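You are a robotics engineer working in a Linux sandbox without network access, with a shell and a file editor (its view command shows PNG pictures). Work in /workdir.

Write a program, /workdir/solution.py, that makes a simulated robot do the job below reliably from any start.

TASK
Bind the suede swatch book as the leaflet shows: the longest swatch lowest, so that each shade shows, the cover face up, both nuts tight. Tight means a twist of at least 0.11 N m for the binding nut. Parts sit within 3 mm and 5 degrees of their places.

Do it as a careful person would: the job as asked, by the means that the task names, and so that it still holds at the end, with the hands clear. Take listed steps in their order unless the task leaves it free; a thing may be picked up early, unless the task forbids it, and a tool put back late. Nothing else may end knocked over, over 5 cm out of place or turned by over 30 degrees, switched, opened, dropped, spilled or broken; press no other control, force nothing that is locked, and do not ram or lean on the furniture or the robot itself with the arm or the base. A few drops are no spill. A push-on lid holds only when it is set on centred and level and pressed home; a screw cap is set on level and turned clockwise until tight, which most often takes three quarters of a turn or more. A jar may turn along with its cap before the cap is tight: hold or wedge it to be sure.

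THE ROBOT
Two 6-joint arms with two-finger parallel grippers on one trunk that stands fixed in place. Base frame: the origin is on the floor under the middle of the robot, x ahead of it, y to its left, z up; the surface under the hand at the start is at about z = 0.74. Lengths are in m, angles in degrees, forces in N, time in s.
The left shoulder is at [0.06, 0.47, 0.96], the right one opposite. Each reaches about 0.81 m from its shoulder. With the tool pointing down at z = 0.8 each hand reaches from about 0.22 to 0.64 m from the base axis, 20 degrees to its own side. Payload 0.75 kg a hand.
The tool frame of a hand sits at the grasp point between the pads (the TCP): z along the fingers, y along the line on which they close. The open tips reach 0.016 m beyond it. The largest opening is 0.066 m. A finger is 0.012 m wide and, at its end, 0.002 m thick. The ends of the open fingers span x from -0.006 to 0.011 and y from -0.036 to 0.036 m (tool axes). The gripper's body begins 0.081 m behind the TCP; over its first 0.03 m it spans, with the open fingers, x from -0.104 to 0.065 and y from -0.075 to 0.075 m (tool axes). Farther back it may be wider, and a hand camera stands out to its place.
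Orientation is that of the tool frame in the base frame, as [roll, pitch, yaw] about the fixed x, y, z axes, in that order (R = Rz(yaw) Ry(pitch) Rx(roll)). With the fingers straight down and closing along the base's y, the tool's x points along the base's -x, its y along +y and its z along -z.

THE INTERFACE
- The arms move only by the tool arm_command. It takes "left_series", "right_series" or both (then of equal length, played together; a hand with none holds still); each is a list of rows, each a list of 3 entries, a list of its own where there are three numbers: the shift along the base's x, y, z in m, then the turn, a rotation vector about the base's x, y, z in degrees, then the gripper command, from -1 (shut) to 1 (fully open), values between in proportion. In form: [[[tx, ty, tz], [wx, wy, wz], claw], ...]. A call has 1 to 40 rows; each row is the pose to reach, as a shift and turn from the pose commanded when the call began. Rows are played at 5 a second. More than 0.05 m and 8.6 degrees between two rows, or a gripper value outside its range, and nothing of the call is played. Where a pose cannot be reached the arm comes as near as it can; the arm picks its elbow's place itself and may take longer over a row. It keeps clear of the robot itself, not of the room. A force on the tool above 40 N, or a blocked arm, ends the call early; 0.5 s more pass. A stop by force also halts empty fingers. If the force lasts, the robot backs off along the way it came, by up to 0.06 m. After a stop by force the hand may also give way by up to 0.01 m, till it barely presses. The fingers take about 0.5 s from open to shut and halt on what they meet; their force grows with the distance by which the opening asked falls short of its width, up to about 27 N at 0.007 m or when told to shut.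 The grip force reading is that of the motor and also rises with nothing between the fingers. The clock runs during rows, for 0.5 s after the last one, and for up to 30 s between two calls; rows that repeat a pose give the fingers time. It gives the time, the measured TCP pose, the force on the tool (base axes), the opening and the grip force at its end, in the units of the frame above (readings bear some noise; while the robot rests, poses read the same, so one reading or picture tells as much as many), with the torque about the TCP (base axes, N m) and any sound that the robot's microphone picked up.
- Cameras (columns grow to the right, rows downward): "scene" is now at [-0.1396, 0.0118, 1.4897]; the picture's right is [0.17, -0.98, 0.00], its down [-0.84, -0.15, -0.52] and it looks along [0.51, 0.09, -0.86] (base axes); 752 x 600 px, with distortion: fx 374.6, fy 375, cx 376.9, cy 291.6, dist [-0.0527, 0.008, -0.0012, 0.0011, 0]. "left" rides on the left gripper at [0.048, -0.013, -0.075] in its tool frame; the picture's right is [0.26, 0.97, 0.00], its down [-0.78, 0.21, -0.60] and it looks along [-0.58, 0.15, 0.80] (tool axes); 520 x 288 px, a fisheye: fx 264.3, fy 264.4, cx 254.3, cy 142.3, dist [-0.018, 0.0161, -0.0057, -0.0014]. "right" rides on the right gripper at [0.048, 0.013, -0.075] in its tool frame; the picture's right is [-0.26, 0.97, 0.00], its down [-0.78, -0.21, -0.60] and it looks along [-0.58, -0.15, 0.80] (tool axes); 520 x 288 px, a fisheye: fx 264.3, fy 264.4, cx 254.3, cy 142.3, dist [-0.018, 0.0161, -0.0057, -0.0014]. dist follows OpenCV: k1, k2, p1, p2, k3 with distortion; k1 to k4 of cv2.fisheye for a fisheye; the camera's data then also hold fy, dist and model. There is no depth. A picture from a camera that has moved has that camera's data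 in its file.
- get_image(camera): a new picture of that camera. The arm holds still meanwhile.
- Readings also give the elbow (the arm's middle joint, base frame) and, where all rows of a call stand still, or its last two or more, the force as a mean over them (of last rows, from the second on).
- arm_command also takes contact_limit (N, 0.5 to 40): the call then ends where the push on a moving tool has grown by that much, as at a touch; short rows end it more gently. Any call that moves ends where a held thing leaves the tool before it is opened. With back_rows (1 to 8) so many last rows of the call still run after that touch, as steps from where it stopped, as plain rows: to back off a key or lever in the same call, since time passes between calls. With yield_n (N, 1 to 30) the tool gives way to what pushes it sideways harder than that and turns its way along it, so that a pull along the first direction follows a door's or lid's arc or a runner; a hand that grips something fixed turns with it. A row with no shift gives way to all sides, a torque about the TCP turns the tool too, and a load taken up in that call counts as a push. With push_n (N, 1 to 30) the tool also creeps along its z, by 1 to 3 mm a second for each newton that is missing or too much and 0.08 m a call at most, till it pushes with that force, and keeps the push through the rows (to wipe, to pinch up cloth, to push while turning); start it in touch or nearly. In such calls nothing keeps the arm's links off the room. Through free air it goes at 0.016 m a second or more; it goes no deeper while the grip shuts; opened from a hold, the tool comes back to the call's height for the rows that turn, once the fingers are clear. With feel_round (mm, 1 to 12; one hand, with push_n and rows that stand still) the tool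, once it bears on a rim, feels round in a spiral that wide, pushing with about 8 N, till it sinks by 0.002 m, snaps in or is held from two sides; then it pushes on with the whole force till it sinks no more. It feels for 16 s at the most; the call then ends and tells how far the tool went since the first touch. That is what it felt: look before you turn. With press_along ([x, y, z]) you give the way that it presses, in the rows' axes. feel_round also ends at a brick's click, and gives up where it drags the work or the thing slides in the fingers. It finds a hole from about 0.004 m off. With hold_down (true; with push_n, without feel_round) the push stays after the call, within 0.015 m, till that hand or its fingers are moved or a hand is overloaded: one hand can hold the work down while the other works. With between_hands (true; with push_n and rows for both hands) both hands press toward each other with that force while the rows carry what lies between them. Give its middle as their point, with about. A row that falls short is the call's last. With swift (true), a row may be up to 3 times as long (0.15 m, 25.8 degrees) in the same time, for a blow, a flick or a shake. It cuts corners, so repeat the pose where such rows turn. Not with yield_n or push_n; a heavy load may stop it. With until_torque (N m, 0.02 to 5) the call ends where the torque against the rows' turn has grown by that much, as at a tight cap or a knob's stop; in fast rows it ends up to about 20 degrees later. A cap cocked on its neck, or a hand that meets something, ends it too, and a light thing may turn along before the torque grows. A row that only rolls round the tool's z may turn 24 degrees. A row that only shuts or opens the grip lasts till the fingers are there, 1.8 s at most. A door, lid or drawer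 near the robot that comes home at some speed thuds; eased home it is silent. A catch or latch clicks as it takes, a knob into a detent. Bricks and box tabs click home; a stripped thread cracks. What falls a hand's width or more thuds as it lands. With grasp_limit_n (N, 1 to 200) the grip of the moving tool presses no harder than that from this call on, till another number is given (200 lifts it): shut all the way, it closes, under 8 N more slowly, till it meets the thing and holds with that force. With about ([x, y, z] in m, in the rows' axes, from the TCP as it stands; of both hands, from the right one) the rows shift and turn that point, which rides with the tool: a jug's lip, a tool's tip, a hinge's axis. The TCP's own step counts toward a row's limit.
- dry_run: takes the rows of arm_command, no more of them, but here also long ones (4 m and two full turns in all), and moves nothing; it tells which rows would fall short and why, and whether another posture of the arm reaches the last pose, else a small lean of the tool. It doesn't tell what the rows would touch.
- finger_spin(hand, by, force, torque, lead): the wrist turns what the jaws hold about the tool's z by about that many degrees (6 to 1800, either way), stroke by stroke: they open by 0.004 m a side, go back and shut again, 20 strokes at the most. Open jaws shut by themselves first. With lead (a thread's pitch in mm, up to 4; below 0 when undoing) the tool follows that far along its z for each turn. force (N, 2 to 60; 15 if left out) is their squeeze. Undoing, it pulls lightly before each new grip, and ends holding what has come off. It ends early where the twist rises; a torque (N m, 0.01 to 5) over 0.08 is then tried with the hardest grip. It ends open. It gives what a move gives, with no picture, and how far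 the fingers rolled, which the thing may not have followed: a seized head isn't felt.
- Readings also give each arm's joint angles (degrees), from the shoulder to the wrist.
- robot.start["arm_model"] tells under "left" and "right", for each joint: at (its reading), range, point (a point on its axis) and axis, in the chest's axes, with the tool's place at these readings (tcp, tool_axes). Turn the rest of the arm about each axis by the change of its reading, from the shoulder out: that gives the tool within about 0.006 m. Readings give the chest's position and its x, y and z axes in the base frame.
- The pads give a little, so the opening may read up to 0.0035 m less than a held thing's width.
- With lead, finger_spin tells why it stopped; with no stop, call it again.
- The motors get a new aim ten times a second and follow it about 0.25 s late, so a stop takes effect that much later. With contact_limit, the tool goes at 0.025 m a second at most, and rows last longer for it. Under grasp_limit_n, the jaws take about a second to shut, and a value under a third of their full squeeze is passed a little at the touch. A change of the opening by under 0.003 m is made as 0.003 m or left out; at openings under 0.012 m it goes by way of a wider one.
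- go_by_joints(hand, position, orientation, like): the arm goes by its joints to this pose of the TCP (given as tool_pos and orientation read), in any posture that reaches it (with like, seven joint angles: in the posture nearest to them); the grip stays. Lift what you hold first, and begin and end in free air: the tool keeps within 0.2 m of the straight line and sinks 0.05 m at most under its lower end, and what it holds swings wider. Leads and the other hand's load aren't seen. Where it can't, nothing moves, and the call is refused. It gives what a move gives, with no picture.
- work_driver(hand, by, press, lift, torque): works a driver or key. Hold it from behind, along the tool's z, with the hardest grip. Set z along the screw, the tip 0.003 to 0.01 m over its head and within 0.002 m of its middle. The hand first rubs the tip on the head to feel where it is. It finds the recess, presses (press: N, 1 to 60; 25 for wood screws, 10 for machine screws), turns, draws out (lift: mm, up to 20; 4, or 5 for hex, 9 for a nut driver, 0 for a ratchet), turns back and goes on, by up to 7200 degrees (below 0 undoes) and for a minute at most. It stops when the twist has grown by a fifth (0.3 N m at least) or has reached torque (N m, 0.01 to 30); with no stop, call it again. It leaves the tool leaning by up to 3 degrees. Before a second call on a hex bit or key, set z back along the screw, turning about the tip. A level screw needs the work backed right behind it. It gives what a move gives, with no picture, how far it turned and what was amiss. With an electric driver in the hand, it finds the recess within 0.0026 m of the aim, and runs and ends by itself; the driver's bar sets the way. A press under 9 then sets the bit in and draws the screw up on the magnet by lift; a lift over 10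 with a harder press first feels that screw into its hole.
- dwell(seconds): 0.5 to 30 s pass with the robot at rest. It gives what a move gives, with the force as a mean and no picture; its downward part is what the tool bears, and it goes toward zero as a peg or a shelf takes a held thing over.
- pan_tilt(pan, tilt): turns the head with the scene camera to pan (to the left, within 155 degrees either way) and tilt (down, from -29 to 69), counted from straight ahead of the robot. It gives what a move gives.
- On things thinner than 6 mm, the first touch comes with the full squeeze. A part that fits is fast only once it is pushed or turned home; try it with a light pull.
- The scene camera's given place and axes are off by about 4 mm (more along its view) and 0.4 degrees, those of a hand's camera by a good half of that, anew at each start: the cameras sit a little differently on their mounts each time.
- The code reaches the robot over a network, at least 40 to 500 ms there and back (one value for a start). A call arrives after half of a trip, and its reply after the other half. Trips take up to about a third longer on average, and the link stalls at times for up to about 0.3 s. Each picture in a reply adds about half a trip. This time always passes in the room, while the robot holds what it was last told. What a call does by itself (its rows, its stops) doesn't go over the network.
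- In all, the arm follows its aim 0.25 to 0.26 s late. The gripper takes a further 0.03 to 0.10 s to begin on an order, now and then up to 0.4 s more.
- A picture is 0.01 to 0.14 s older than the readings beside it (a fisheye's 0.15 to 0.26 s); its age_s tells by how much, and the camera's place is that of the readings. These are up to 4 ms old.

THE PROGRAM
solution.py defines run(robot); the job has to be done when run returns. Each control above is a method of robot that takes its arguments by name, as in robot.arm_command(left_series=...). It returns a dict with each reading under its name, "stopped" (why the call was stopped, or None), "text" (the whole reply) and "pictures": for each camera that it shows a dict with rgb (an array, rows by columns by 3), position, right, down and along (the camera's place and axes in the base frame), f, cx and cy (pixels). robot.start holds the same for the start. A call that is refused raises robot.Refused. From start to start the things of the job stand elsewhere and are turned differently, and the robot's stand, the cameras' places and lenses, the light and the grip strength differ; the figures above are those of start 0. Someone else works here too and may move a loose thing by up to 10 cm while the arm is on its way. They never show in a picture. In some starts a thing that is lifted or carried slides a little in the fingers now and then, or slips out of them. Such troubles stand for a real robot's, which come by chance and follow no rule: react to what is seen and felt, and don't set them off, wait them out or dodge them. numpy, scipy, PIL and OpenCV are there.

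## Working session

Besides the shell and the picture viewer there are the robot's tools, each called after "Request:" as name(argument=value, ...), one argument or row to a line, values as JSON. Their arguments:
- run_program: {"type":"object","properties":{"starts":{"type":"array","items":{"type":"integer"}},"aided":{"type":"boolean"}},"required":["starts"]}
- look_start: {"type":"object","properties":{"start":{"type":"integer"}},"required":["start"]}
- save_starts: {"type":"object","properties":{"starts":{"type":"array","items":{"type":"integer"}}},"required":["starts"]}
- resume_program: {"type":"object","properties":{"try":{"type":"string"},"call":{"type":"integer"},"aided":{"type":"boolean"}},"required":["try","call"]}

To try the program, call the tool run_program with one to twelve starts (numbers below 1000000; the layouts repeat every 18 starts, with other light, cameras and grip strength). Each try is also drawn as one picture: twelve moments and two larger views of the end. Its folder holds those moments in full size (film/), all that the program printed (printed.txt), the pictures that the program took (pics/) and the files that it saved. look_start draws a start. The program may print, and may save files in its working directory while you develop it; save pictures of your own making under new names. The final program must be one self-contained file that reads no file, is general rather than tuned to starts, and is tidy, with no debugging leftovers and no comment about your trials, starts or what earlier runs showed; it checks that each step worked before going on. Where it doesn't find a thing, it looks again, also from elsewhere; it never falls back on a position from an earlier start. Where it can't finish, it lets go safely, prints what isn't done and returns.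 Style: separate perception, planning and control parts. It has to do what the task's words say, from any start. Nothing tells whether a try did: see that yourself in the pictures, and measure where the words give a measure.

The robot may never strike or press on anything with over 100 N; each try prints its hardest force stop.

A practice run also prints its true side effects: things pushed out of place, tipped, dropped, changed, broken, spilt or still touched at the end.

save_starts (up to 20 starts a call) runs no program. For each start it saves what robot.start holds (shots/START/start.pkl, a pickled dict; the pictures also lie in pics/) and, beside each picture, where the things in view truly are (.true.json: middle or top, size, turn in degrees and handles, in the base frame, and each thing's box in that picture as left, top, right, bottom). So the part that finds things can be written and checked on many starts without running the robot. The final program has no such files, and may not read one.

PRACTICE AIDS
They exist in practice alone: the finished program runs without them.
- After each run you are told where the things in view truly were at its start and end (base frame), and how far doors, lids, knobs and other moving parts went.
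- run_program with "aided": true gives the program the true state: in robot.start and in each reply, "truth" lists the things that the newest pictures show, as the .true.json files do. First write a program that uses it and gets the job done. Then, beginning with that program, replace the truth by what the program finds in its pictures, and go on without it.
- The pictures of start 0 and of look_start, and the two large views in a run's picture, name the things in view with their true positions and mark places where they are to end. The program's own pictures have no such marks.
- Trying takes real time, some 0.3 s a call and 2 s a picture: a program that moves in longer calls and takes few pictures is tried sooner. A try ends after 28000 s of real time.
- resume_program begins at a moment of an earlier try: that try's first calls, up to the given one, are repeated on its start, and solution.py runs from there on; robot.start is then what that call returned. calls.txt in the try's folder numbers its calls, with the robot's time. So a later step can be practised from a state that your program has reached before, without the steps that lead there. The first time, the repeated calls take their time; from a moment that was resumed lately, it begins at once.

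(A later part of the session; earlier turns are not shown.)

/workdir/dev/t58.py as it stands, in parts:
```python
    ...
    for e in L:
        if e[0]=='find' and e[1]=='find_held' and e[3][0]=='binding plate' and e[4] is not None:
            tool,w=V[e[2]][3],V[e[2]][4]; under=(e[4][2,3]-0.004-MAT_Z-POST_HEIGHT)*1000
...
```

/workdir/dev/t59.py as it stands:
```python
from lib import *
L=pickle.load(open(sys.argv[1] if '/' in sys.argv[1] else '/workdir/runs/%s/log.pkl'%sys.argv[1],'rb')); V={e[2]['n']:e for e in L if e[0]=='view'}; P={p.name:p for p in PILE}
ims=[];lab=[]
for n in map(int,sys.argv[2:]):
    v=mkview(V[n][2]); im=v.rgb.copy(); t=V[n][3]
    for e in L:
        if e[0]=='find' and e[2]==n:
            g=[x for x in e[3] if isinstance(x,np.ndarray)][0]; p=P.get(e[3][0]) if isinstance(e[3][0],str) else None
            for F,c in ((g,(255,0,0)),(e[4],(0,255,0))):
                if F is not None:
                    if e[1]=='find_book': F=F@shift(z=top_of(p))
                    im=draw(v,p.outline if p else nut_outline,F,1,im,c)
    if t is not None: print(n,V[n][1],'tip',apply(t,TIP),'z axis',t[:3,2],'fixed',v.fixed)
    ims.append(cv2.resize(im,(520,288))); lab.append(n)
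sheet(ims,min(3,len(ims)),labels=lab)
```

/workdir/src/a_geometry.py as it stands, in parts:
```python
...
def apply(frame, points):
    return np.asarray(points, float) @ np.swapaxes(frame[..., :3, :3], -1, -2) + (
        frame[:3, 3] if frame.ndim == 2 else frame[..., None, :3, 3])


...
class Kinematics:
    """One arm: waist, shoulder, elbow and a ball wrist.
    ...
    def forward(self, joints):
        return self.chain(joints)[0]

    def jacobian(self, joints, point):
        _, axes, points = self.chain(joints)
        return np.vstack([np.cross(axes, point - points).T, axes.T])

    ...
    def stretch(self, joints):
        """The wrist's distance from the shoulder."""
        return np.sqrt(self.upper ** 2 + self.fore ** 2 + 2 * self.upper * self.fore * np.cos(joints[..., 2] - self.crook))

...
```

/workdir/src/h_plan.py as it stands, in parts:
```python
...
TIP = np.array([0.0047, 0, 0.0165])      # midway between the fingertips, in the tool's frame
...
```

View /tmp/a.png

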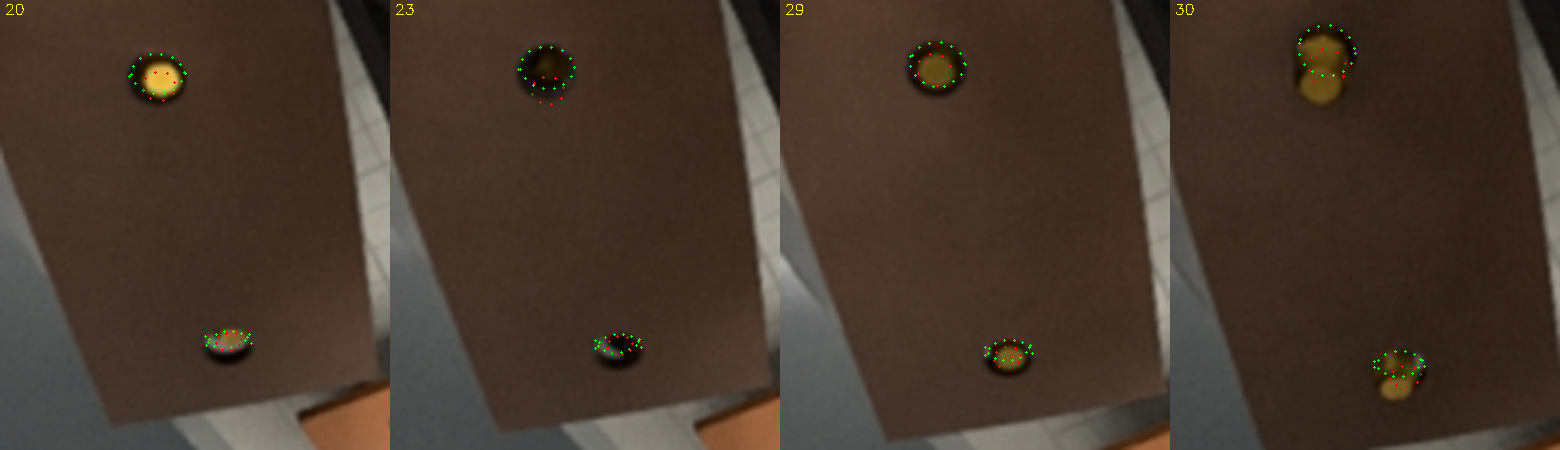

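```bash
cd /workdir; awk '/===== _bindbinding/,/===== _fasten0/' runs/055_start6/trace.txt | grep -v "z60.8\|z55.8\|^_work\|wiggle\|-> _work\|^_enter\|z22.9\|z17.9" | cut -c1-112 | sed 's/binding plate/pl/; s/^ *//' | head -60; grep -n "114[0-9]\.[0-9] s" runs/055_start7/calls.txt | tail -3; ls runs/055_start7/film
```

```text
===== _bindbinding t=939.4
take left pl t=887 stretch 0.346
find_flat v126 pl [ 1.0  1.8  0.3 -0.0 -0.0 -0.0] 0.87 0.85 0.91 0.88 0.53 0.82
find_flat v127 pl [ 0.0 -0.0 -0.3  0.0 -0.1 -0.1] 0.82 0.90 0.92 0.84 0.43 0.80
glide z22.5 [ 1.3  1.0 -3.4  0.3 -0.2  0.0] F [-3.1  2.8  0.7]
glide z17.5 [ 1.4  0.9 -2.5  0.3 -0.2 -0.0] F [-11.1   8.4   2.1]
glide z13.5 [-0.4  0.2 -0.1  0.0  0.3 -0.1] F [-4.2  3.1  3.7]
find_held v128 pl [-0.0 -0.3  0.0  0.5 -0.8 -0.2] 0.84 0.86 0.95 0.79 0.63 0.73
put_on_posts left t=965 stretch 0.576
find_book v129 front cover [0.1 0.2 0.0 0.0 0.0 0.0] 0.97 0.71 0.98 0.92 0.57 0.48
find_held v130 pl [ 0.2 -0.3  0.1 -0.4  1.2  0.1] 0.69 0.88 0.91 0.72 0.38 0.68
glide z52.8 [ 0.1  1.3 -0.8 -0.5  1.0  0.0] F [-1.2  1.6  2.7]
glide z52.8 [-0.4  0.8 -0.4  0.6  0.1  0.0] F [-0.7  2.2  1.8]
glide z44.3 [-0.1 -0.3 -0.4  0.4  0.1  0.2] F [-1.2  2.4  2.4]
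find_held v131 pl [-0.4 -0.4  0.5  0.7 -2.8 -0.5] 0.82 0.65 0.91 0.68 0.70 0.51
-> _enter_posts True
glide z44.0 [-0.1 -0.4  0.2  1.5 -2.7  0.0] F [ 1.0 -1.2 -1.1]
find_held v132 pl [-0.0 -0.5  0.0 -0.1 -0.1 -0.0] 0.78 0.62 0.94 0.67 0.60 0.64
find_book v133 pl [-0.6  4.2  0.0  0.0  0.0 -1.2] 0.87 0.56 0.65 0.64 0.59 0.56
lies_in_book False [ 0.6 -0.8  7.7  0.1  1.4 -0.0] 0.88
SETBACK the pl is not seen in the book
! put_on_posts Setback('the pl is not seen in the book')
##### afresh t=995.0 back 320 9 763 y73 t0; brown 320 7 748 y74 t0; red 318 2 751 y73 t0; orange 317 -5 754 y73 
survey v134 front 0.40 nuts 0.91 binding 0.92
survey v135 front 0.49
survey v136 front 0.49
stock book [305.4 -45.6  73.2] binding [311.4 -41.6 777.0  74.5] nuts [484.0 178.0] [654.0 276.0]
survey v137
survey v138
find_astray v138 pl [ -0.4   3.4   6.9  -2.0   0.0 178.7] 0.53 0.89 0.90 0.66 0.53 0.54
find_book v138 pl [-0.6  4.0  0.0  0.0  0.0 -1.0] 0.57 0.36 0.51 0.75 0.43 0.42
find_book v140 front cover [-0.8  4.1  0.0  0.0  0.0 -0.9] 0.95 0.64 0.66 0.91 0.43 0.46
take right pl t=1041 stretch 0.502
find_flat v141 pl [ 0.2 -0.2  0.4  0.0 -0.0  0.3] 0.69 0.94 0.81 0.98 0.63 0.62
find_flat v142 pl [ 0.0 -0.1 -0.0  0.0 -0.0 -0.1] 0.71 0.88 0.81 0.97 0.55 0.45
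glide z48.1 [-0.6 -0.7  1.2 -0.0 -0.2  0.1] F [-1.2 -2.1  1.7]
glide z43.1 [ 0.3  0.6 -0.1  0.2 -0.5  0.2] F [-1.9 -3.2  1.6]
glide z39.1 [ 1.3 -0.4 -2.2 -0.0 -1.0  0.1] F [-4.5 -8.8  1.1]
find_flat v143 pl [ 0.1  0.0 -0.1  0.0 -0.0 -0.0] 0.80 0.86 0.89 0.99 0.53 0.43
glide z48.0 [-0.2  0.2 -0.0  0.2  0.1 -0.1] F [1.5 3.4 1.7]
glide z43.0 [ 0.6 -0.0 -0.6  0.1 -0.2 -0.1] F [-0.3 -1.1  0.5]
glide z39.0 [-0.9  0.6  2.3  0.2  0.2  0.0] F [-0.2  1.7  3.0]
find_flat v144 pl [-0.0 -0.0  0.1 -0.0  0.0  0.1] 0.71 0.91 0.75 0.98 0.53 0.42
glide z48.1 [ 0.5  0.3  1.5 -0.0 -0.4 -0.0] F [-0.7 -2.4  1.1]
glide z43.1 [-0.0  0.4  1.8 -0.1 -0.3 -0.0] F [-1.2 -2.6  2.0]
glide z39.1 [ 1.7  0.1 -0.5 -0.2 -0.9  0.0] F [-3.5 -5.9  0.8]
find_held v145 pl [-0.2  0.0  0.4  0.3  2.0  0.0] 0.80 0.90 0.77 0.98 0.34 0.56
put_on_posts right t=1076 stretch 0.540
find_book v146 front cover [ 0.5  0.8  0.0  0.0  0.0 -0.3] 0.91 0.70 0.87 0.95 0.27 0.28
find_held v147 pl [-0.2  0.1 -0.6 -0.3 -3.6 -0.4] 0.90 0.76 0.85 0.76 0.69 0.27
glide z52.8 [-0.2 -0.1 -0.7  0.2  0.3 -0.0] F [-2.8 -3.8  1.1]
glide z44.3 [ 1.6 -0.6  6.2  0.1 -0.1 -0.1] F [-3.6 -6.5  8.9]
find_held v148 pl [-0.1  0.0  1.0 -0.2 -0.8 -0.2] 0.93 0.63 0.84 0.98 0.55 0.21
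-> _enter_posts False
find_book v149 front cover NONE 0.91 0.67 0.72 0.95 0.30 0.20
SETBACK the book is not where it was
! put_on_posts Setback('the book is not where it was')
##### afresh t=1107.7 back 321 10 763 y74 t0; brown 321 7 748 y74 t0; red 319 2 751 y73 t0; orange 317 -4 754 y7
lay_down right t=1108 stretch 0.489
find_held v150 pl [-0.2  0.1 -0.7  0.5  1.5  0.5] 0.77 0.55 0.76 0.97 0.63 0.54
680:680 1146.7 s arm_command
681:681 1147.9 s arm_command
682:682 1149.7 s arm_command
00_0s.png
01_60s.png
02_115s.png
03_166s.png
04_263s.png
05_412s.png
06_611s.png
07_711s.png
08_877s.png
09_1026s.png
10_1223s.png
11_1453s.png
```

```bash
cd /workdir/dev && cat > t61.py <<'EOF'
from lib import *
st=pickle.load(open('/workdir/runs/055_start7/af1145.pkl','rb'))
for a,k in zip(st['arms'],st['kin']):
    kin=Kinematics.__new__(Kinematics); kin.__dict__.update(k); j=a['joints']
    print(a['side'],np.degrees(j),'stretch',kin.stretch(j),'F',a['force'],'T',a['torque'],'tip',apply(kin.forward(j),TIP),'z',kin.forward(j)[:3,2], 'sv',np.linalg.svd(kin.jacobian(j,kin.forward(j)[:3,3])[:3])[1])
EOF
python t61.py; awk '/===== _fasten0/,/SETBACK/' ../runs/055_start7/trace.txt | grep -A7 "hold_book" | cut -c1-120;  awk '/===== _fasten0/,/SETBACK/' ../runs/055_start7/trace.txt | grep "  left " | cut -c1-80; python t59.py 055_start7 150 151 156
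```

```text
left [ 51.88  31.59  97.71  -6.26  52.72 102.58] stretch 0.44137306632523604 F [ 0.70 -0.90  3.40] T [-0.09  0.05 -0.09] tip [ 0.34  0.14  0.78] z [ 0.05  0.08 -1.00] sv [ 0.62  0.46  0.27]
right [ 50.41  41.38  91.89  38.60  37.47 -82.34] stretch 0.461816263516768 F [-0.90 -1.40  0.90] T [ 0.04  0.08 -0.12] tip [ 0.32 -0.02  0.75] z [-0.13  0.44 -0.89] sv [ 0.71  0.53  0.24]
hold_book
    glide z24.5 [ 0.9 -0.3  0.8  0.0 -0.0 -0.4] F [-1.1 -1.5  3.1]
    glide z18.5 [-1.4 -1.0  1.2  0.2 -0.5  0.2] F [-3.4 -3.9  3.0]
    glide z14.5 [ 1.9  0.8 -1.7 -0.2 -0.0 -0.2] F [-1.5 -2.4  4.0]
take left t=848 stretch 0.347
  find_nut v129  [ 5.2  2.0 -0.0 -0.0  0.0 -0.0] 0.69 0.80 nan nan nan nan
  find_nut v130  [-0.1 -0.0 -0.0 -0.0 -0.0  0.0] 0.64 0.82 nan nan nan nan
    glide z9.0 [-0.4 -0.5 -0.1  0.2  0.0 -0.4] F [-1.9  1.3  2.6]
  left 5.2 off post [-0.4  0.8] holder [ 2.0 -7.2 -1.7]
  left 4.4 off post [0.4 0.8] holder [ 1.9 -7.3 -1.7]
  left 3.6 off post [-0.3  0.7] holder [ 2.1 -7.4 -1.7]
  left 2.7 off post [-0.4  0.7] holder [ 2.4 -7.5 -1.7]
  left 1.8 off post [-0.5  0.9] holder [ 2.2 -7.3 -1.7]
  left 1.1 off post [-0.1  0.8] holder [ 2.3 -7.3 -1.7]
  left 0.2 off post [0.2 0.7] holder [ 2.4 -7.5 -1.7]
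150 left tip [ 0.33  0.14  0.79] z axis [ 0.01 -0.00 -1.00] fixed True
151 left tip [ 0.34  0.13  0.79] z axis [ 0.01  0.00 -1.00] fixed True
156 left tip [ 0.34  0.13  0.82] z axis [-0.01 -0.00 -1.00] fixed True
```

View /workdir/runs/055_start7/film/09_1026s.png

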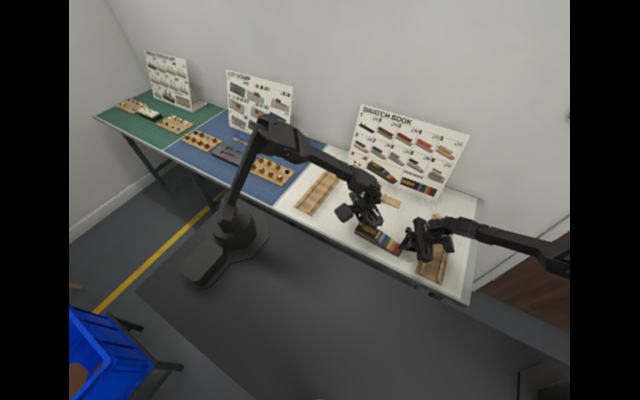

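```bash
cd /workdir; wc -l src/*.py; cat src/a_geometry.py src/b_camera.py src/c_fit.py
```

```text
   171 src/a_geometry.py
   262 src/b_camera.py
   121 src/c_fit.py
   160 src/d_shapes.py
   216 src/e_survey.py
   104 src/f_locate.py
   368 src/h_plan.py
   179 src/i_plan_nuts.py
   228 src/k_arm.py
   172 src/m_hands.py
    89 src/n_flats.py
   150 src/o_nuts.py
   211 src/p_job.py
  2431 total
import copy
from types import SimpleNamespace

import cv2
import numpy as np
from scipy.spatial.transform import Rotation

MAT_Z = 0.74                 # the mat's top in the world frame, which is tied to the mat's grid
GRID = 0.01                  # pitch of that grid; every fifth line is bold


# ======================================================================================
# Geometry
# ======================================================================================

def turn(vector):
    return cv2.Rodrigues(np.asarray(vector, float))[0]


def turn_of(matrix):
    return Rotation.from_matrix(matrix).as_rotvec()


def about(axis, angle):
    """Rotation matrices about x, y or z (axis 0, 1 or 2), for one angle or an array of them."""
    angle = np.asarray(angle, float)
    i, j = (axis + 1) % 3, (axis + 2) % 3
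    out = np.zeros(angle.shape + (3, 3))
    out[..., axis, axis] = 1
    out[..., i, i] = out[..., j, j] = np.cos(angle)
    out[..., j, i] = np.sin(angle)
    out[..., i, j] = -np.sin(angle)
    return out


def pose(rotation=np.eye(3), position=(0, 0, 0)):
    rotation, position = np.asarray(rotation, float), np.asarray(position, float)
    out = np.zeros(np.broadcast_shapes(rotation.shape[:-2], position.shape[:-1]) + (4, 4))
    out[..., :3, :3], out[..., :3, 3], out[..., 3, 3] = rotation, position, 1
    return out


def flat_pose(x, y, z, yaw):
    x, y, z, yaw = np.broadcast_arrays(x, y, z, yaw)
    return pose(about(2, yaw), np.stack([x, y, z], -1))


def shift(x=0.0, y=0.0, z=0.0):
    return pose(position=(x, y, z))


def inverse(frame):
    return np.linalg.inv(frame)


def apply(frame, points):
    return np.asarray(points, float) @ np.swapaxes(frame[..., :3, :3], -1, -2) + (
        frame[:3, 3] if frame.ndim == 2 else frame[..., None, :3, 3])


def nudged(frame, step):
    """The frame shifted by step[:3] and turned about its origin by step[3:], in the outer axes."""
    return pose(turn(step[3:]) @ frame[:3, :3], frame[:3, 3] + step[:3])


def gap(target, frame):
    """The step that takes frame to target."""
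    return np.concatenate([target[:3, 3] - frame[:3, 3], turn_of(target[:3, :3] @ frame[:3, :3].T)])


def yaw_of(frame):
    return np.arctan2(frame[..., 1, 0], frame[..., 0, 0])


def tilt_of(frame):
    return np.arccos(np.clip(abs(frame[2, 2]), 0, 1))


def levelled(frame, z):
    return flat_pose(frame[0, 3], frame[1, 3], z, yaw_of(frame))


def wrap(angle):
    return (angle + np.pi) % (2 * np.pi) - np.pi


def lattice_of(*ticks):
    return np.stack(np.meshgrid(*ticks, indexing='ij'), -1).reshape(-1, len(ticks))


def orthonormal(matrix):
    u, _, vt = np.linalg.svd(np.asarray(matrix, float))
    return u @ vt


class Kinematics:
    """One arm: waist, shoulder, elbow and a ball wrist.

    Joint angles are in radians. On either arm, the last one falls as a hand that points down turns clockwise.
    """

    JOINTS = [0, 1, 3, 4, 5, 6]

    def __init__(self, model, chest):
        points = np.array(model['point'])[self.JOINTS] + chest
        axes = np.array(model['axis'])[self.JOINTS]
        tool = orthonormal(np.array(model['tool_axes']).T)
        self.mirror = np.array([1, 1, 1, 1, 1, -np.sign(axes[5] @ tool[:, 2])])
        at = self.from_readings(model['at'])
        self.range = np.radians(model['range'])[self.JOINTS]
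        self.shoulder = points[1]
        upper, fore = points[2] - points[1], points[4] - points[2]
        self.upper, self.fore = np.linalg.norm(upper), np.linalg.norm(fore)
        self.hand = np.linalg.norm(np.array(model['tcp']) + chest - points[4])
        self.sign = np.array([np.sign(axes[0, 2]), 1, 1, np.sign(axes[3] @ fore), 1, -1])
        ahead = np.cross(axes[1], [0, 0, 1])
        self.crook = np.arctan2(upper @ ahead, upper[2]) - at[1]
        self.flange = np.eye(3)
        self.flange = self.chain(at)[0][:3, :3].T @ tool

    def from_readings(self, readings):
        return np.radians(readings)[self.JOINTS] * self.mirror

    def to_readings(self, joints):
        return np.insert(np.degrees(joints * self.mirror), 2, 0).tolist()

    def chain(self, joints):
        """The tool's pose, and each joint's axis and a point on it."""
        q = joints * self.sign
        waist = about(2, q[0])
        elbow = self.shoulder + waist @ about(1, q[1] + self.crook)[:, 2] * self.upper
        fore = waist @ about(1, q[1] + q[2])
        wrist = elbow + fore[:, 2] * self.fore
        rolled = fore @ about(2, q[3])
        hand = rolled @ about(1, q[4]) @ about(2, q[5])
        axes = np.array([waist[:, 2], waist[:, 1], waist[:, 1], fore[:, 2], rolled[:, 1], hand[:, 2]])
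        points = np.array([self.shoulder, self.shoulder, elbow, wrist, wrist, wrist])
        return pose(hand @ self.flange, wrist + hand[:, 2] * self.hand), axes * self.sign[:, None], points

    def forward(self, joints):
        return self.chain(joints)[0]

    def jacobian(self, joints, point):
        _, axes, points = self.chain(joints)
        return np.vstack([np.cross(axes, point - points).T, axes.T])

    def solve(self, tool):
        """Joint angles for tool poses, elbow up; out of reach, the arm comes out straight."""
        hand = tool[..., :3, :3] @ self.flange.T
        arm = tool[..., :3, 3] - hand[..., :, 2] * self.hand - self.shoulder
        waist = np.arctan2(arm[..., 1], arm[..., 0])
        radius = np.hypot(arm[..., 0], arm[..., 1])
        bend = np.arccos(np.clip((radius ** 2 + arm[..., 2] ** 2 - self.upper ** 2 - self.fore ** 2)
                                 / (2 * self.upper * self.fore), -1, 1))
        upper = np.arctan2(radius, arm[..., 2]) - np.arctan2(self.fore * np.sin(bend),
                                                             self.upper + self.fore * np.cos(bend))
        rest = np.swapaxes(about(2, waist) @ about(1, upper + bend), -1, -2) @ hand
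        return self.sign * np.stack([waist, upper - self.crook, bend + self.crook,
                                     np.arctan2(rest[..., 1, 2], rest[..., 0, 2]),
                                     np.arccos(np.clip(rest[..., 2, 2], -1, 1)),
                                     np.arctan2(rest[..., 2, 1], -rest[..., 2, 0])], -1)

    def stretch(self, joints):
        """The wrist's distance from the shoulder."""
        return np.sqrt(self.upper ** 2 + self.fore ** 2 + 2 * self.upper * self.fore * np.cos(joints[..., 2] - self.crook))

    def margin(self, joints):
        """How far postures are from the joints' limits, a straight elbow and a straight wrist."""
        low = self.range[:, 0].copy()
        low[2], low[4] = self.crook + np.radians(6), np.radians(12)
        return np.minimum(joints - low, self.range[:, 1] - joints).min(-1)


# ======================================================================================
# Perception: cameras, the mat's grid, and where the hands truly are
# ======================================================================================

class View:
    """A picture with its lens and its camera's pose (x right, y down, z along the view)."""

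    def __init__(self, picture):
        self.rgb = picture['rgb']
        self.focal = np.array([picture['f'], picture.get('fy', picture['f'])])
        self.centre = np.array([picture['cx'], picture['cy']])
        self.dist = np.asarray(picture['dist'], float)
        self.fisheye = picture['model'] == 'fisheye'
        axes = orthonormal(np.stack([picture['right'], picture['down'], picture['along']], 1))
        self.pose = pose(axes, picture['position'])
        self.smooth = cv2.GaussianBlur(self.rgb.astype(np.float32), (0, 0), 0.6)
        self.hidden = np.zeros(self.rgb.shape[:2], np.uint8)     # by the fingers or by what they hold
        self.fingers = self.hidden.copy()                        # by the fingers alone
        self.fixed = False

    def _bend(self, angle):
        k, s = self.dist, angle * angle
        return angle * (1 + s * (k[0] + s * (k[1] + s * (k[2] + s * k[3]))))

    def _distort(self, flat):
        k, x, y = self.dist, flat[..., 0], flat[..., 1]
        s = np.minimum(x * x + y * y, 3.0)
        g = 1 + s * (k[0] + s * (k[1] + s * k[4]))
        return np.stack([x * g + 2 * k[2] * x * y + k[3] * (s + 2 * x * x),
                         y * g + k[2] * (s + 2 * y * y) + 2 * k[3] * x * y], -1)

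    def image_of(self, local):
        """Pixels of points that are given in the camera's frame."""
        if self.fisheye:
            radius = np.hypot(local[..., 0], local[..., 1]) + 1e-12
            angle = np.minimum(np.arctan2(radius, local[..., 2]), 1.45)
            flat = local[..., :2] * (self._bend(angle) / radius)[..., None]
        else:
            flat = self._distort(local[..., :2] / np.maximum(local[..., 2:], 1e-3))
        return flat * self.focal + self.centre

    def pixels(self, points):
        return self.image_of((np.asarray(points, float) - self.pose[:3, 3]) @ self.pose[:3, :3])

    def rays(self, pixels):
        """Unit directions of pixels in the camera's frame."""
        seen = (np.asarray(pixels, float) - self.centre) / self.focal
        if self.fisheye:
            bent = np.hypot(seen[..., 0], seen[..., 1]) + 1e-12
            angle = bent.copy()
            for _ in range(6):
                angle += bent - self._bend(angle)
            return np.concatenate([seen * (np.sin(angle) / bent)[..., None], np.cos(angle)[..., None]], -1)
        flat = seen.copy()
        for _ in range(10):
            flat += seen - self._distort(flat)
        rays = np.concatenate([flat, np.ones(flat.shape[:-1] + (1,))], -1)
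        return rays / np.linalg.norm(rays, axis=-1, keepdims=True)

    def on_level(self, pixels, z):
        rays = self.rays(pixels) @ self.pose[:3, :3].T
        return self.pose[:3, 3] + rays * ((z - self.pose[2, 3]) / np.minimum(rays[..., 2:], -1e-3))

    def sample(self, pixels, image=None):
        image = self.smooth if image is None else image
        where = np.asarray(pixels, np.float32).reshape(-1, 2)
        count = len(where)
        where = np.concatenate([where, np.zeros((-count % 256 + 256, 2), np.float32)]).reshape(-1, 256, 2)
        values = cv2.remap(image, where, None, cv2.INTER_LINEAR, borderMode=cv2.BORDER_REPLICATE)
        return values.reshape((-1,) + image.shape[2:])[:count].reshape(np.shape(pixels)[:-1] + image.shape[2:])

    def shows(self, pixels, border=2):
        """Which pixels lie in the picture and clear of what is known to be in the way."""
        height, width = self.hidden.shape
        u, v = pixels[..., 0], pixels[..., 1]
        inside = (u > border) & (u < width - 1 - border) & (v > border) & (v < height - 1 - border)
        return inside & (self.sample(pixels, self.hidden) == 0)


def grid_lines(rgb):
    """Points on thin dark lines over a pale ground: their pixels, directions and strengths."""
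    level = np.log(cv2.GaussianBlur(rgb.astype(np.float32).mean(2), (0, 0), 0.9) + 4)
    gx, gy = (cv2.Sobel(level, cv2.CV_32F, a, 1 - a, ksize=1) / 2 for a in (1, 0))
    xx, yy = (cv2.Sobel(level, cv2.CV_32F, a, 2 - a, ksize=1) for a in (2, 0))
    xy = cv2.Sobel(level, cv2.CV_32F, 1, 1, ksize=3) / 4
    root = np.hypot((xx - yy) / 2, xy)
    across, along = (xx + yy) / 2 + root, (xx + yy) / 2 - root
    angle = 0.5 * np.arctan2(2 * xy, xx - yy)
    nx, ny = np.cos(angle), np.sin(angle)
    offset = -(gx * nx + gy * ny) / np.maximum(across, 1e-6)
    soft = cv2.GaussianBlur(rgb, (0, 0), 1.2).astype(np.float32)
    box = np.ones((7, 7), np.uint8)
    darkest, palest = cv2.erode(level, box), cv2.dilate(level, box)
    colour = cv2.dilate((soft.max(2) - soft.min(2)) / (soft.max(2) + 1), box)
    line = ((across > 0.006) & (np.abs(along) < 0.4 * across) & (np.abs(offset * nx) < 0.55)
            & (np.abs(offset * ny) < 0.55) & (palest - darkest < 0.42) & (darkest > np.log(52)) & (colour < 0.3))
    line[:3] = line[-3:] = line[:, :3] = line[:, -3:] = False
    v, u = np.nonzero(line)
    cos2, sin2 = (cv2.GaussianBlur((np.maximum(across, 0) * f(2 * angle)).astype(np.float32), (0, 0), 1.0)[v, u]
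                  for f in (np.cos, np.sin))
    normal = 0.5 * np.arctan2(sin2, cos2)
    return (np.stack([u + (offset * nx)[v, u], v + (offset * ny)[v, u]], 1),
            np.stack([np.sin(normal), -np.cos(normal)], 1), across[v, u])


def grid_fix(view, loose):
    """The camera's pose from the mat's grid, up to whole squares, starting from view.pose.

    The fit begins on a few squares and spreads as far as its own certainty allows. It returns
    the pose, its covariance and, per axis, the strength of each of five neighbouring lines.
    """
    start = view.pose
    pixels, heading, strength = grid_lines(view.rgb)
    rays = view.rays(pixels)
    steep = -(rays @ start[:3, :3].T)[:, 2]
    keep = (steep > 0.4) & (steep ** 2 * view.focal[0] * GRID / (start[2, 3] - MAT_Z) > 5.5) & view.shows(pixels)
    pixels, heading, strength, rays = pixels[keep], heading[keep], strength[keep], rays[keep]
    if len(pixels) < 200:
        return None
    every = np.arange(len(pixels))
    flat = view.on_level(pixels, MAT_Z)[:, :2]
    run = np.abs(view.on_level(pixels + 0.5 * heading, MAT_Z)[:, :2] - flat)
    axis = np.argmin(run, 1)
    trust = (run.min(1) < 0.5 * run.max(1)) * np.minimum(strength / 0.025, 1)
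    wave = trust * np.exp(2j * np.pi * flat[every, axis] / GRID)
    seeds = flat[::max(1, len(flat) // 150)]
    near = np.linalg.norm(seeds[:, None] - flat[None], axis=2) < 1.5 * GRID
    phases = np.stack([near @ (wave * (axis == a)) for a in (0, 1)], 1)
    merit = np.abs(phases).min(1)
    prior = np.diag(1 / np.array([0.05, 0.05] + ([0.008] + [0.06] * 3 if loose else [0.002] + [0.012] * 3)) ** 2)
    best, best_share = None, 0.35
    for _ in range(4):
        seed = np.argmax(merit)
        if merit[seed] < 8 or best_share > 0.7:
            break
        merit[np.linalg.norm(seeds - seeds[seed], axis=1) < 2.5 * GRID] = 0
        camera = shift(*(-np.angle(phases[seed]) / (2 * np.pi) * GRID)) @ start
        used, spread = near[seed], np.full(len(pixels), GRID / 7)
        for step in range(14):
            way = rays @ camera[:3, :3].T
            down, height = np.maximum(-way[:, 2:], 0.1), camera[2, 3] - MAT_Z
            slope = way[every, axis] / down[:, 0]
            place = camera[axis, 3] + height * slope
            miss = place - np.round(place / GRID) * GRID
            lever = np.eye(3)[axis] + np.eye(3)[2] * slope[:, None]
            scale = view.focal[0] / np.linalg.norm(height * lever / down, axis=1)
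            jacobian = np.concatenate([lever, np.cross(way, height * lever / down)], 1)
            if step >= 2:
                spread = 3 * np.sqrt(((jacobian @ cover) * jacobian).sum(1))
                used = used | (spread < GRID / 7)
            weight = used * trust / (1 + (miss * scale / (0.5 + spread * scale)) ** 2) ** 2
            weighted = jacobian * (weight * (scale / 0.4) ** 2)[:, None]
            cover = np.linalg.inv(weighted.T @ jacobian + prior)
            camera = nudged(camera, -cover @ (weighted.T @ miss + prior @ gap(camera, start)))
        agree = (weight > 0) & (np.abs(miss * scale) < 0.6)
        share = agree.sum() / max(1, (trust > 0).sum())
        if share > best_share and min((agree & (axis == a)).sum() for a in (0, 1)) > 80:
            number = np.round(place / GRID).astype(int) % 5
            groups = [[strength[agree & (axis == a) & (number == n)] for n in range(5)] for a in (0, 1)]
            bold = np.array([[np.median(g) if len(g) > 8 else 0 for g in row] for row in groups])
            best, best_share = (camera, cover, bold), share
    return best


class Lattice:
    """Settles the whole squares that a grid fix leaves open, for both arms alike."""

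    def __init__(self):
        self.bold = None

    def place(self, camera, cover, bold, expected, calibration):
        """The camera's pose in the world frame, or None if the fix can't be trusted."""
        back = inverse(calibration.mount)
        miss = (camera @ back - expected @ back)[:2, 3]
        squares = np.round(miss / GRID)
        ranked = np.sort(bold, 1)
        clear = bool((ranked[:, 0] > 0).all() and (ranked[:, -1] > 1.2 * ranked[:, -2]).all())
        if self.bold is None and clear:
            self.bold = bold.argmax(1) - squares
        if clear:
            phase = bold.argmax(1) - self.bold
            squares = phase + 5 * np.round((miss / GRID - phase) / 5)
        camera = shift(*(-squares * GRID)) @ camera
        off = gap(camera @ back, expected @ back)
        if len(calibration.fixes) < 3:
            return camera if clear else None
        near = np.abs(off[:3]).max() < (0.008 if clear else 0.004) and np.linalg.norm(off[3:]) < 0.035
        return camera if near else None


class Calibration:
    """What lies between one arm's readings and the truth, learnt from fixes on the grid.

    Its values: six joint offsets, the camera's shift and turn on its mount, and the shift
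    and yaw of the robot in the world frame.
    """

    SPREAD = np.array([0.02, 0.02, 0.03, 0.06, 0.06, 0.1] + [0.0025] * 3 + [0.006] * 3 + [0.02] * 3 + [0.03])
    NOISE = np.array([0.0006] * 3 + [0.002] * 3)

    def __init__(self, kinematics, mount):
        self.kinematics, self.read_mount = kinematics, mount
        self.mean, self.spread = np.zeros(16), self.SPREAD.copy()
        self.values = np.zeros(16)
        self.fixes = []
        self.local = np.eye(4)

    @property
    def mount(self):
        return nudged(self.read_mount, self.values[6:12])

    @property
    def stand(self):
        return flat_pose(*self.values[12:])

    def _camera(self, joints):
        return self.stand @ self.kinematics.forward(joints + self.values[:6]) @ self.mount

    def tool(self, joints):
        return self.local @ self.stand @ self.kinematics.forward(joints + self.values[:6])

    def camera(self, joints):
        return self.local @ self._camera(joints)

    def jacobian(self, joints, point):
        """How a frame that rides on the tool moves in the world frame with each joint."""
        true = joints + self.values[:6]
        slopes = self.kinematics.jacobian(true, (self.kinematics.forward(true) @ point)[:3, 3])
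        return np.kron(np.eye(2), (self.local @ self.stand)[:3, :3]) @ slopes

    def joints(self, tool):
        """The readings at which the tool truly has the given poses."""
        joints = self.kinematics.solve(inverse(self.local @ self.stand) @ tool) - self.values[:6]
        return wrap(joints)

    def add(self, joints, camera, cover):
        information = np.linalg.inv(cover + np.diag(self.NOISE ** 2))
        self.fixes = [fix for fix in self.fixes if np.abs(fix[0] - joints).max() > 0.06][-40:]
        self.fixes.append((joints, camera, information))
        for _ in range(3 if len(self.fixes) < 6 else 1):
            normal = np.diag(1 / self.spread ** 2)
            pull = (self.mean - self.values) / self.spread ** 2
            stand, mount = self.stand, self.mount
            for at, seen, weight in self.fixes:
                tool = self.kinematics.forward(at + self.values[:6])
                model = stand @ tool @ mount
                jacobian = np.zeros((6, 16))
                jacobian[:, :6] = np.kron(np.eye(2), stand[:3, :3]) @ self.kinematics.jacobian(
                    at + self.values[:6], (tool @ mount)[:3, 3])
                jacobian[:, 6:12] = np.kron(np.eye(2), (stand @ tool)[:3, :3])
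                jacobian[:3, 12:15] = np.eye(3)
                jacobian[:, 15] = *np.cross([0, 0, 1], model[:3, 3] - stand[:3, 3]), 0, 0, 1
                miss = gap(seen, model)
                weight = weight / (1 + miss @ weight @ miss / 100)
                normal += jacobian.T @ weight @ jacobian
                pull += jacobian.T @ weight @ miss
            self.values = self.values + np.linalg.solve(normal, pull)
        model = self._camera(joints)
        noise = np.diag(self.NOISE ** 2)
        self.local = nudged(model, noise @ information @ gap(camera, model)) @ inverse(model)


# ======================================================================================
# Perception: fitting the outlines of known shapes to pictures
# ======================================================================================

def stroke(start, end, outward, group, weight=1.0, spacing=0.002):
    """Points along a straight edge. A row holds place, direction, outward side, weight and group."""
    start, end = np.asarray(start, float), np.asarray(end, float)
    length = np.linalg.norm(end - start)
    count = max(3, int(length / spacing))
    places = start + (end - start) * ((np.arange(count) + 0.5) / count)[:, None]
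    return np.hstack([places, np.tile([*(end - start) / length, *outward, weight, group], (count, 1))])


def arc(centre, radius, angles, group, weight=1.0, hole=False):
    """Points along a level circle, in the form that stroke gives."""
    out = np.stack([np.cos(angles), np.sin(angles), 0 * angles], 1)
    return np.hstack([np.asarray(centre) + radius * out, np.cross([0, 0, 1], out), -out if hole else out,
                      np.tile([weight, group], (len(angles), 1))])


def cylinder(eye, centre, radius, top, foot, group):
    """The outline of an upright cylinder as it is seen from eye."""
    toward = np.arctan2(eye[1] - centre[1], eye[0] - centre[0])
    half = np.arccos(min(1.0, radius / np.hypot(eye[0] - centre[0], eye[1] - centre[1])))
    count = int(10 + 1400 * radius)
    rows = [arc((*centre, top), radius, toward + np.linspace(half, 2 * np.pi - half, count), group)]
    if half > 0.6:
        for angle in (toward - half, toward + half):
            out = np.array([np.cos(angle), np.sin(angle), 0])
            rows.append(stroke((*centre, foot) + radius * out, (*centre, top) + radius * out, out, group))
    return np.vstack(rows)


def nearest_edges(view, pixels, normals, span):
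    """How far along its normal each pixel's likeliest edge lies, and how clear that edge is (0 to 1)."""
    offsets = np.arange(-span - 1, span + 1.01, 0.5)
    line = pixels[:, None] + normals[:, None] * offsets[:, None]
    side = normals[:, None, ::-1] * [0.8, -0.8]
    profile = (view.sample(line - side) + view.sample(line) + view.sample(line + side)) / 3
    slope = np.linalg.norm(profile[:, 2:] - profile[:, :-2], axis=2)
    before, here, after = slope[:, :-2], slope[:, 1:-1], slope[:, 2:]
    contrast = here / (profile[:, 2:-2].mean(2) + 40)
    clear = contrast ** 2 / (contrast ** 2 + 0.06 ** 2) * ((here >= before) & (here > after))
    offsets = offsets[2:-2]
    best = np.arange(len(pixels)), np.argmax(clear * contrast ** 0.35 * np.exp(-(offsets / span) ** 2), 1)
    fine = 0.25 * (after - before)[best] / np.maximum((2 * here - before - after)[best], 1e-6)
    return offsets[best[1]] + np.clip(fine, -0.25, 0.25), clear[best]


class Fit:
    """The pose at which a shape's outline agrees best with some views.

    outline(eye) gives the rows of the outline seen from eye, in the shape's frame; spread
    is how far the pose may be off along and about the axes of that frame.
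    """

    def __init__(self, views, outline, guess, spread, spans=(6, 4, 3, 2, 2)):
        self.frame = guess
        prior = np.diag(1 / np.asarray(spread, float) ** 2)
        for span in spans:
            found = [self._matches(view, outline, span) for view in views]
            slopes, misses, clear, weights, groups, self.pixels = (np.concatenate(part) for part in zip(*found))
            off, step = gap(inverse(guess) @ self.frame, np.eye(4)), np.zeros(6)
            for scale in (span, span / 2, span / 4, span / 4):
                trust = weights * clear / (1 + ((misses - slopes @ step) / scale) ** 2) ** 2 / 0.5 ** 2
                self.cover = np.linalg.inv((slopes.T * trust) @ slopes + prior)
                step = self.cover @ ((slopes.T * trust) @ misses - prior @ off)
            self.frame = self.frame @ nudged(np.eye(4), step)
        self.groups = groups.astype(int)
        self.agree = clear * np.exp(-((misses - slopes @ step) / 0.9) ** 2)

    def _matches(self, view, outline, span):
        rows = outline(apply(inverse(self.frame), view.pose[:3, 3]))
        rows = rows[view.shows(view.pixels(apply(self.frame, rows[:, :3])), span + 1)]
        places, tiny = rows[:, :3], 1e-5
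        pixels = view.pixels(apply(self.frame, places))
        moved = np.stack([view.pixels(apply(self.frame, places + tiny * axis)) - pixels for axis in np.eye(3)], 2) / tiny
        normals = np.einsum('nij,nj->ni', moved, rows[:, 3:6])[:, ::-1] * [1, -1]
        normals /= np.linalg.norm(normals, axis=1, keepdims=True) + 1e-9
        slope = np.einsum('ni,nij->nj', normals, moved)
        outward = np.where((slope * rows[:, 6:9]).sum(1, keepdims=True) < 0, -1, 1)
        misses, clear = nearest_edges(view, pixels, normals * outward, span)
        return np.hstack([slope, np.cross(places, slope)]) * outward, misses, clear, rows[:, 9], rows[:, 10], pixels

    def support(self, *groups):
        """The share of the visible points of these groups that lie on a clear edge; NaN if too few show."""
        chosen = np.isin(self.groups, groups) if groups else np.ones(len(self.groups), bool)
        return float(self.agree[chosen].mean()) if chosen.sum() >= 4 else np.nan

    @property
    def doubt(self):
        return np.sqrt(np.diag(self.cover))


def contrast_along(view, outline, guess, steps, reach):
    """For each step away from guess, how unlike the colours are that the outline parts there."""
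    rows = outline(apply(inverse(guess), view.pose[:3, 3]))
    rows = rows[np.argsort(rows[:, 10], kind='stable')][::1 + len(rows) // 160]
    centre = view.pixels(apply(guess, rows[:, :3]))
    normals = (view.pixels(apply(guess, rows[:, :3] + 1e-5 * rows[:, 3:6])) - centre)[:, ::-1] * [1, -1]
    normals *= reach / (np.linalg.norm(normals, axis=1, keepdims=True) + 1e-12)
    pixels = view.pixels(apply(guess @ steps, rows[:, :3]))
    first, second = view.sample(pixels + normals), view.sample(pixels - normals)
    contrast = np.linalg.norm(first - second, axis=2) / ((first + second).mean(2) / 2 + 40)
    seen = view.shows(pixels) * rows[:, 9]
    return (seen * contrast / (contrast + 0.2)).sum(1) / (seen.sum(1) + 0.1 * rows[:, 9].sum())


def likeliest(views, outline, guess, steps, reach=2.5):
    """The frame, of those that lie the given steps from guess, at which the outline stands out the most."""
    return guess @ steps[np.argmax(sum(contrast_along(view, outline, guess, steps, reach) for view in views))]


def steps_within(x=0.0, y=0.0, z=0.0, yaw=0.0, nod=0.0, pitch=0.001, lever=0.06):
    """A lattice of frames: shifts, turns about z and nods about y."""
    def ticks(most, tick):
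        return np.arange(-np.floor(most / tick + 1e-6), most / tick + 1e-6) * tick
    steps = lattice_of(*(ticks(most, pitch) for most in (x, y, z)), ticks(yaw, pitch / lever), ticks(nod, 2 * pitch / lever))
    return pose(about(2, steps[:, 3]) @ about(1, steps[:, 4]), steps[:, :3])
```

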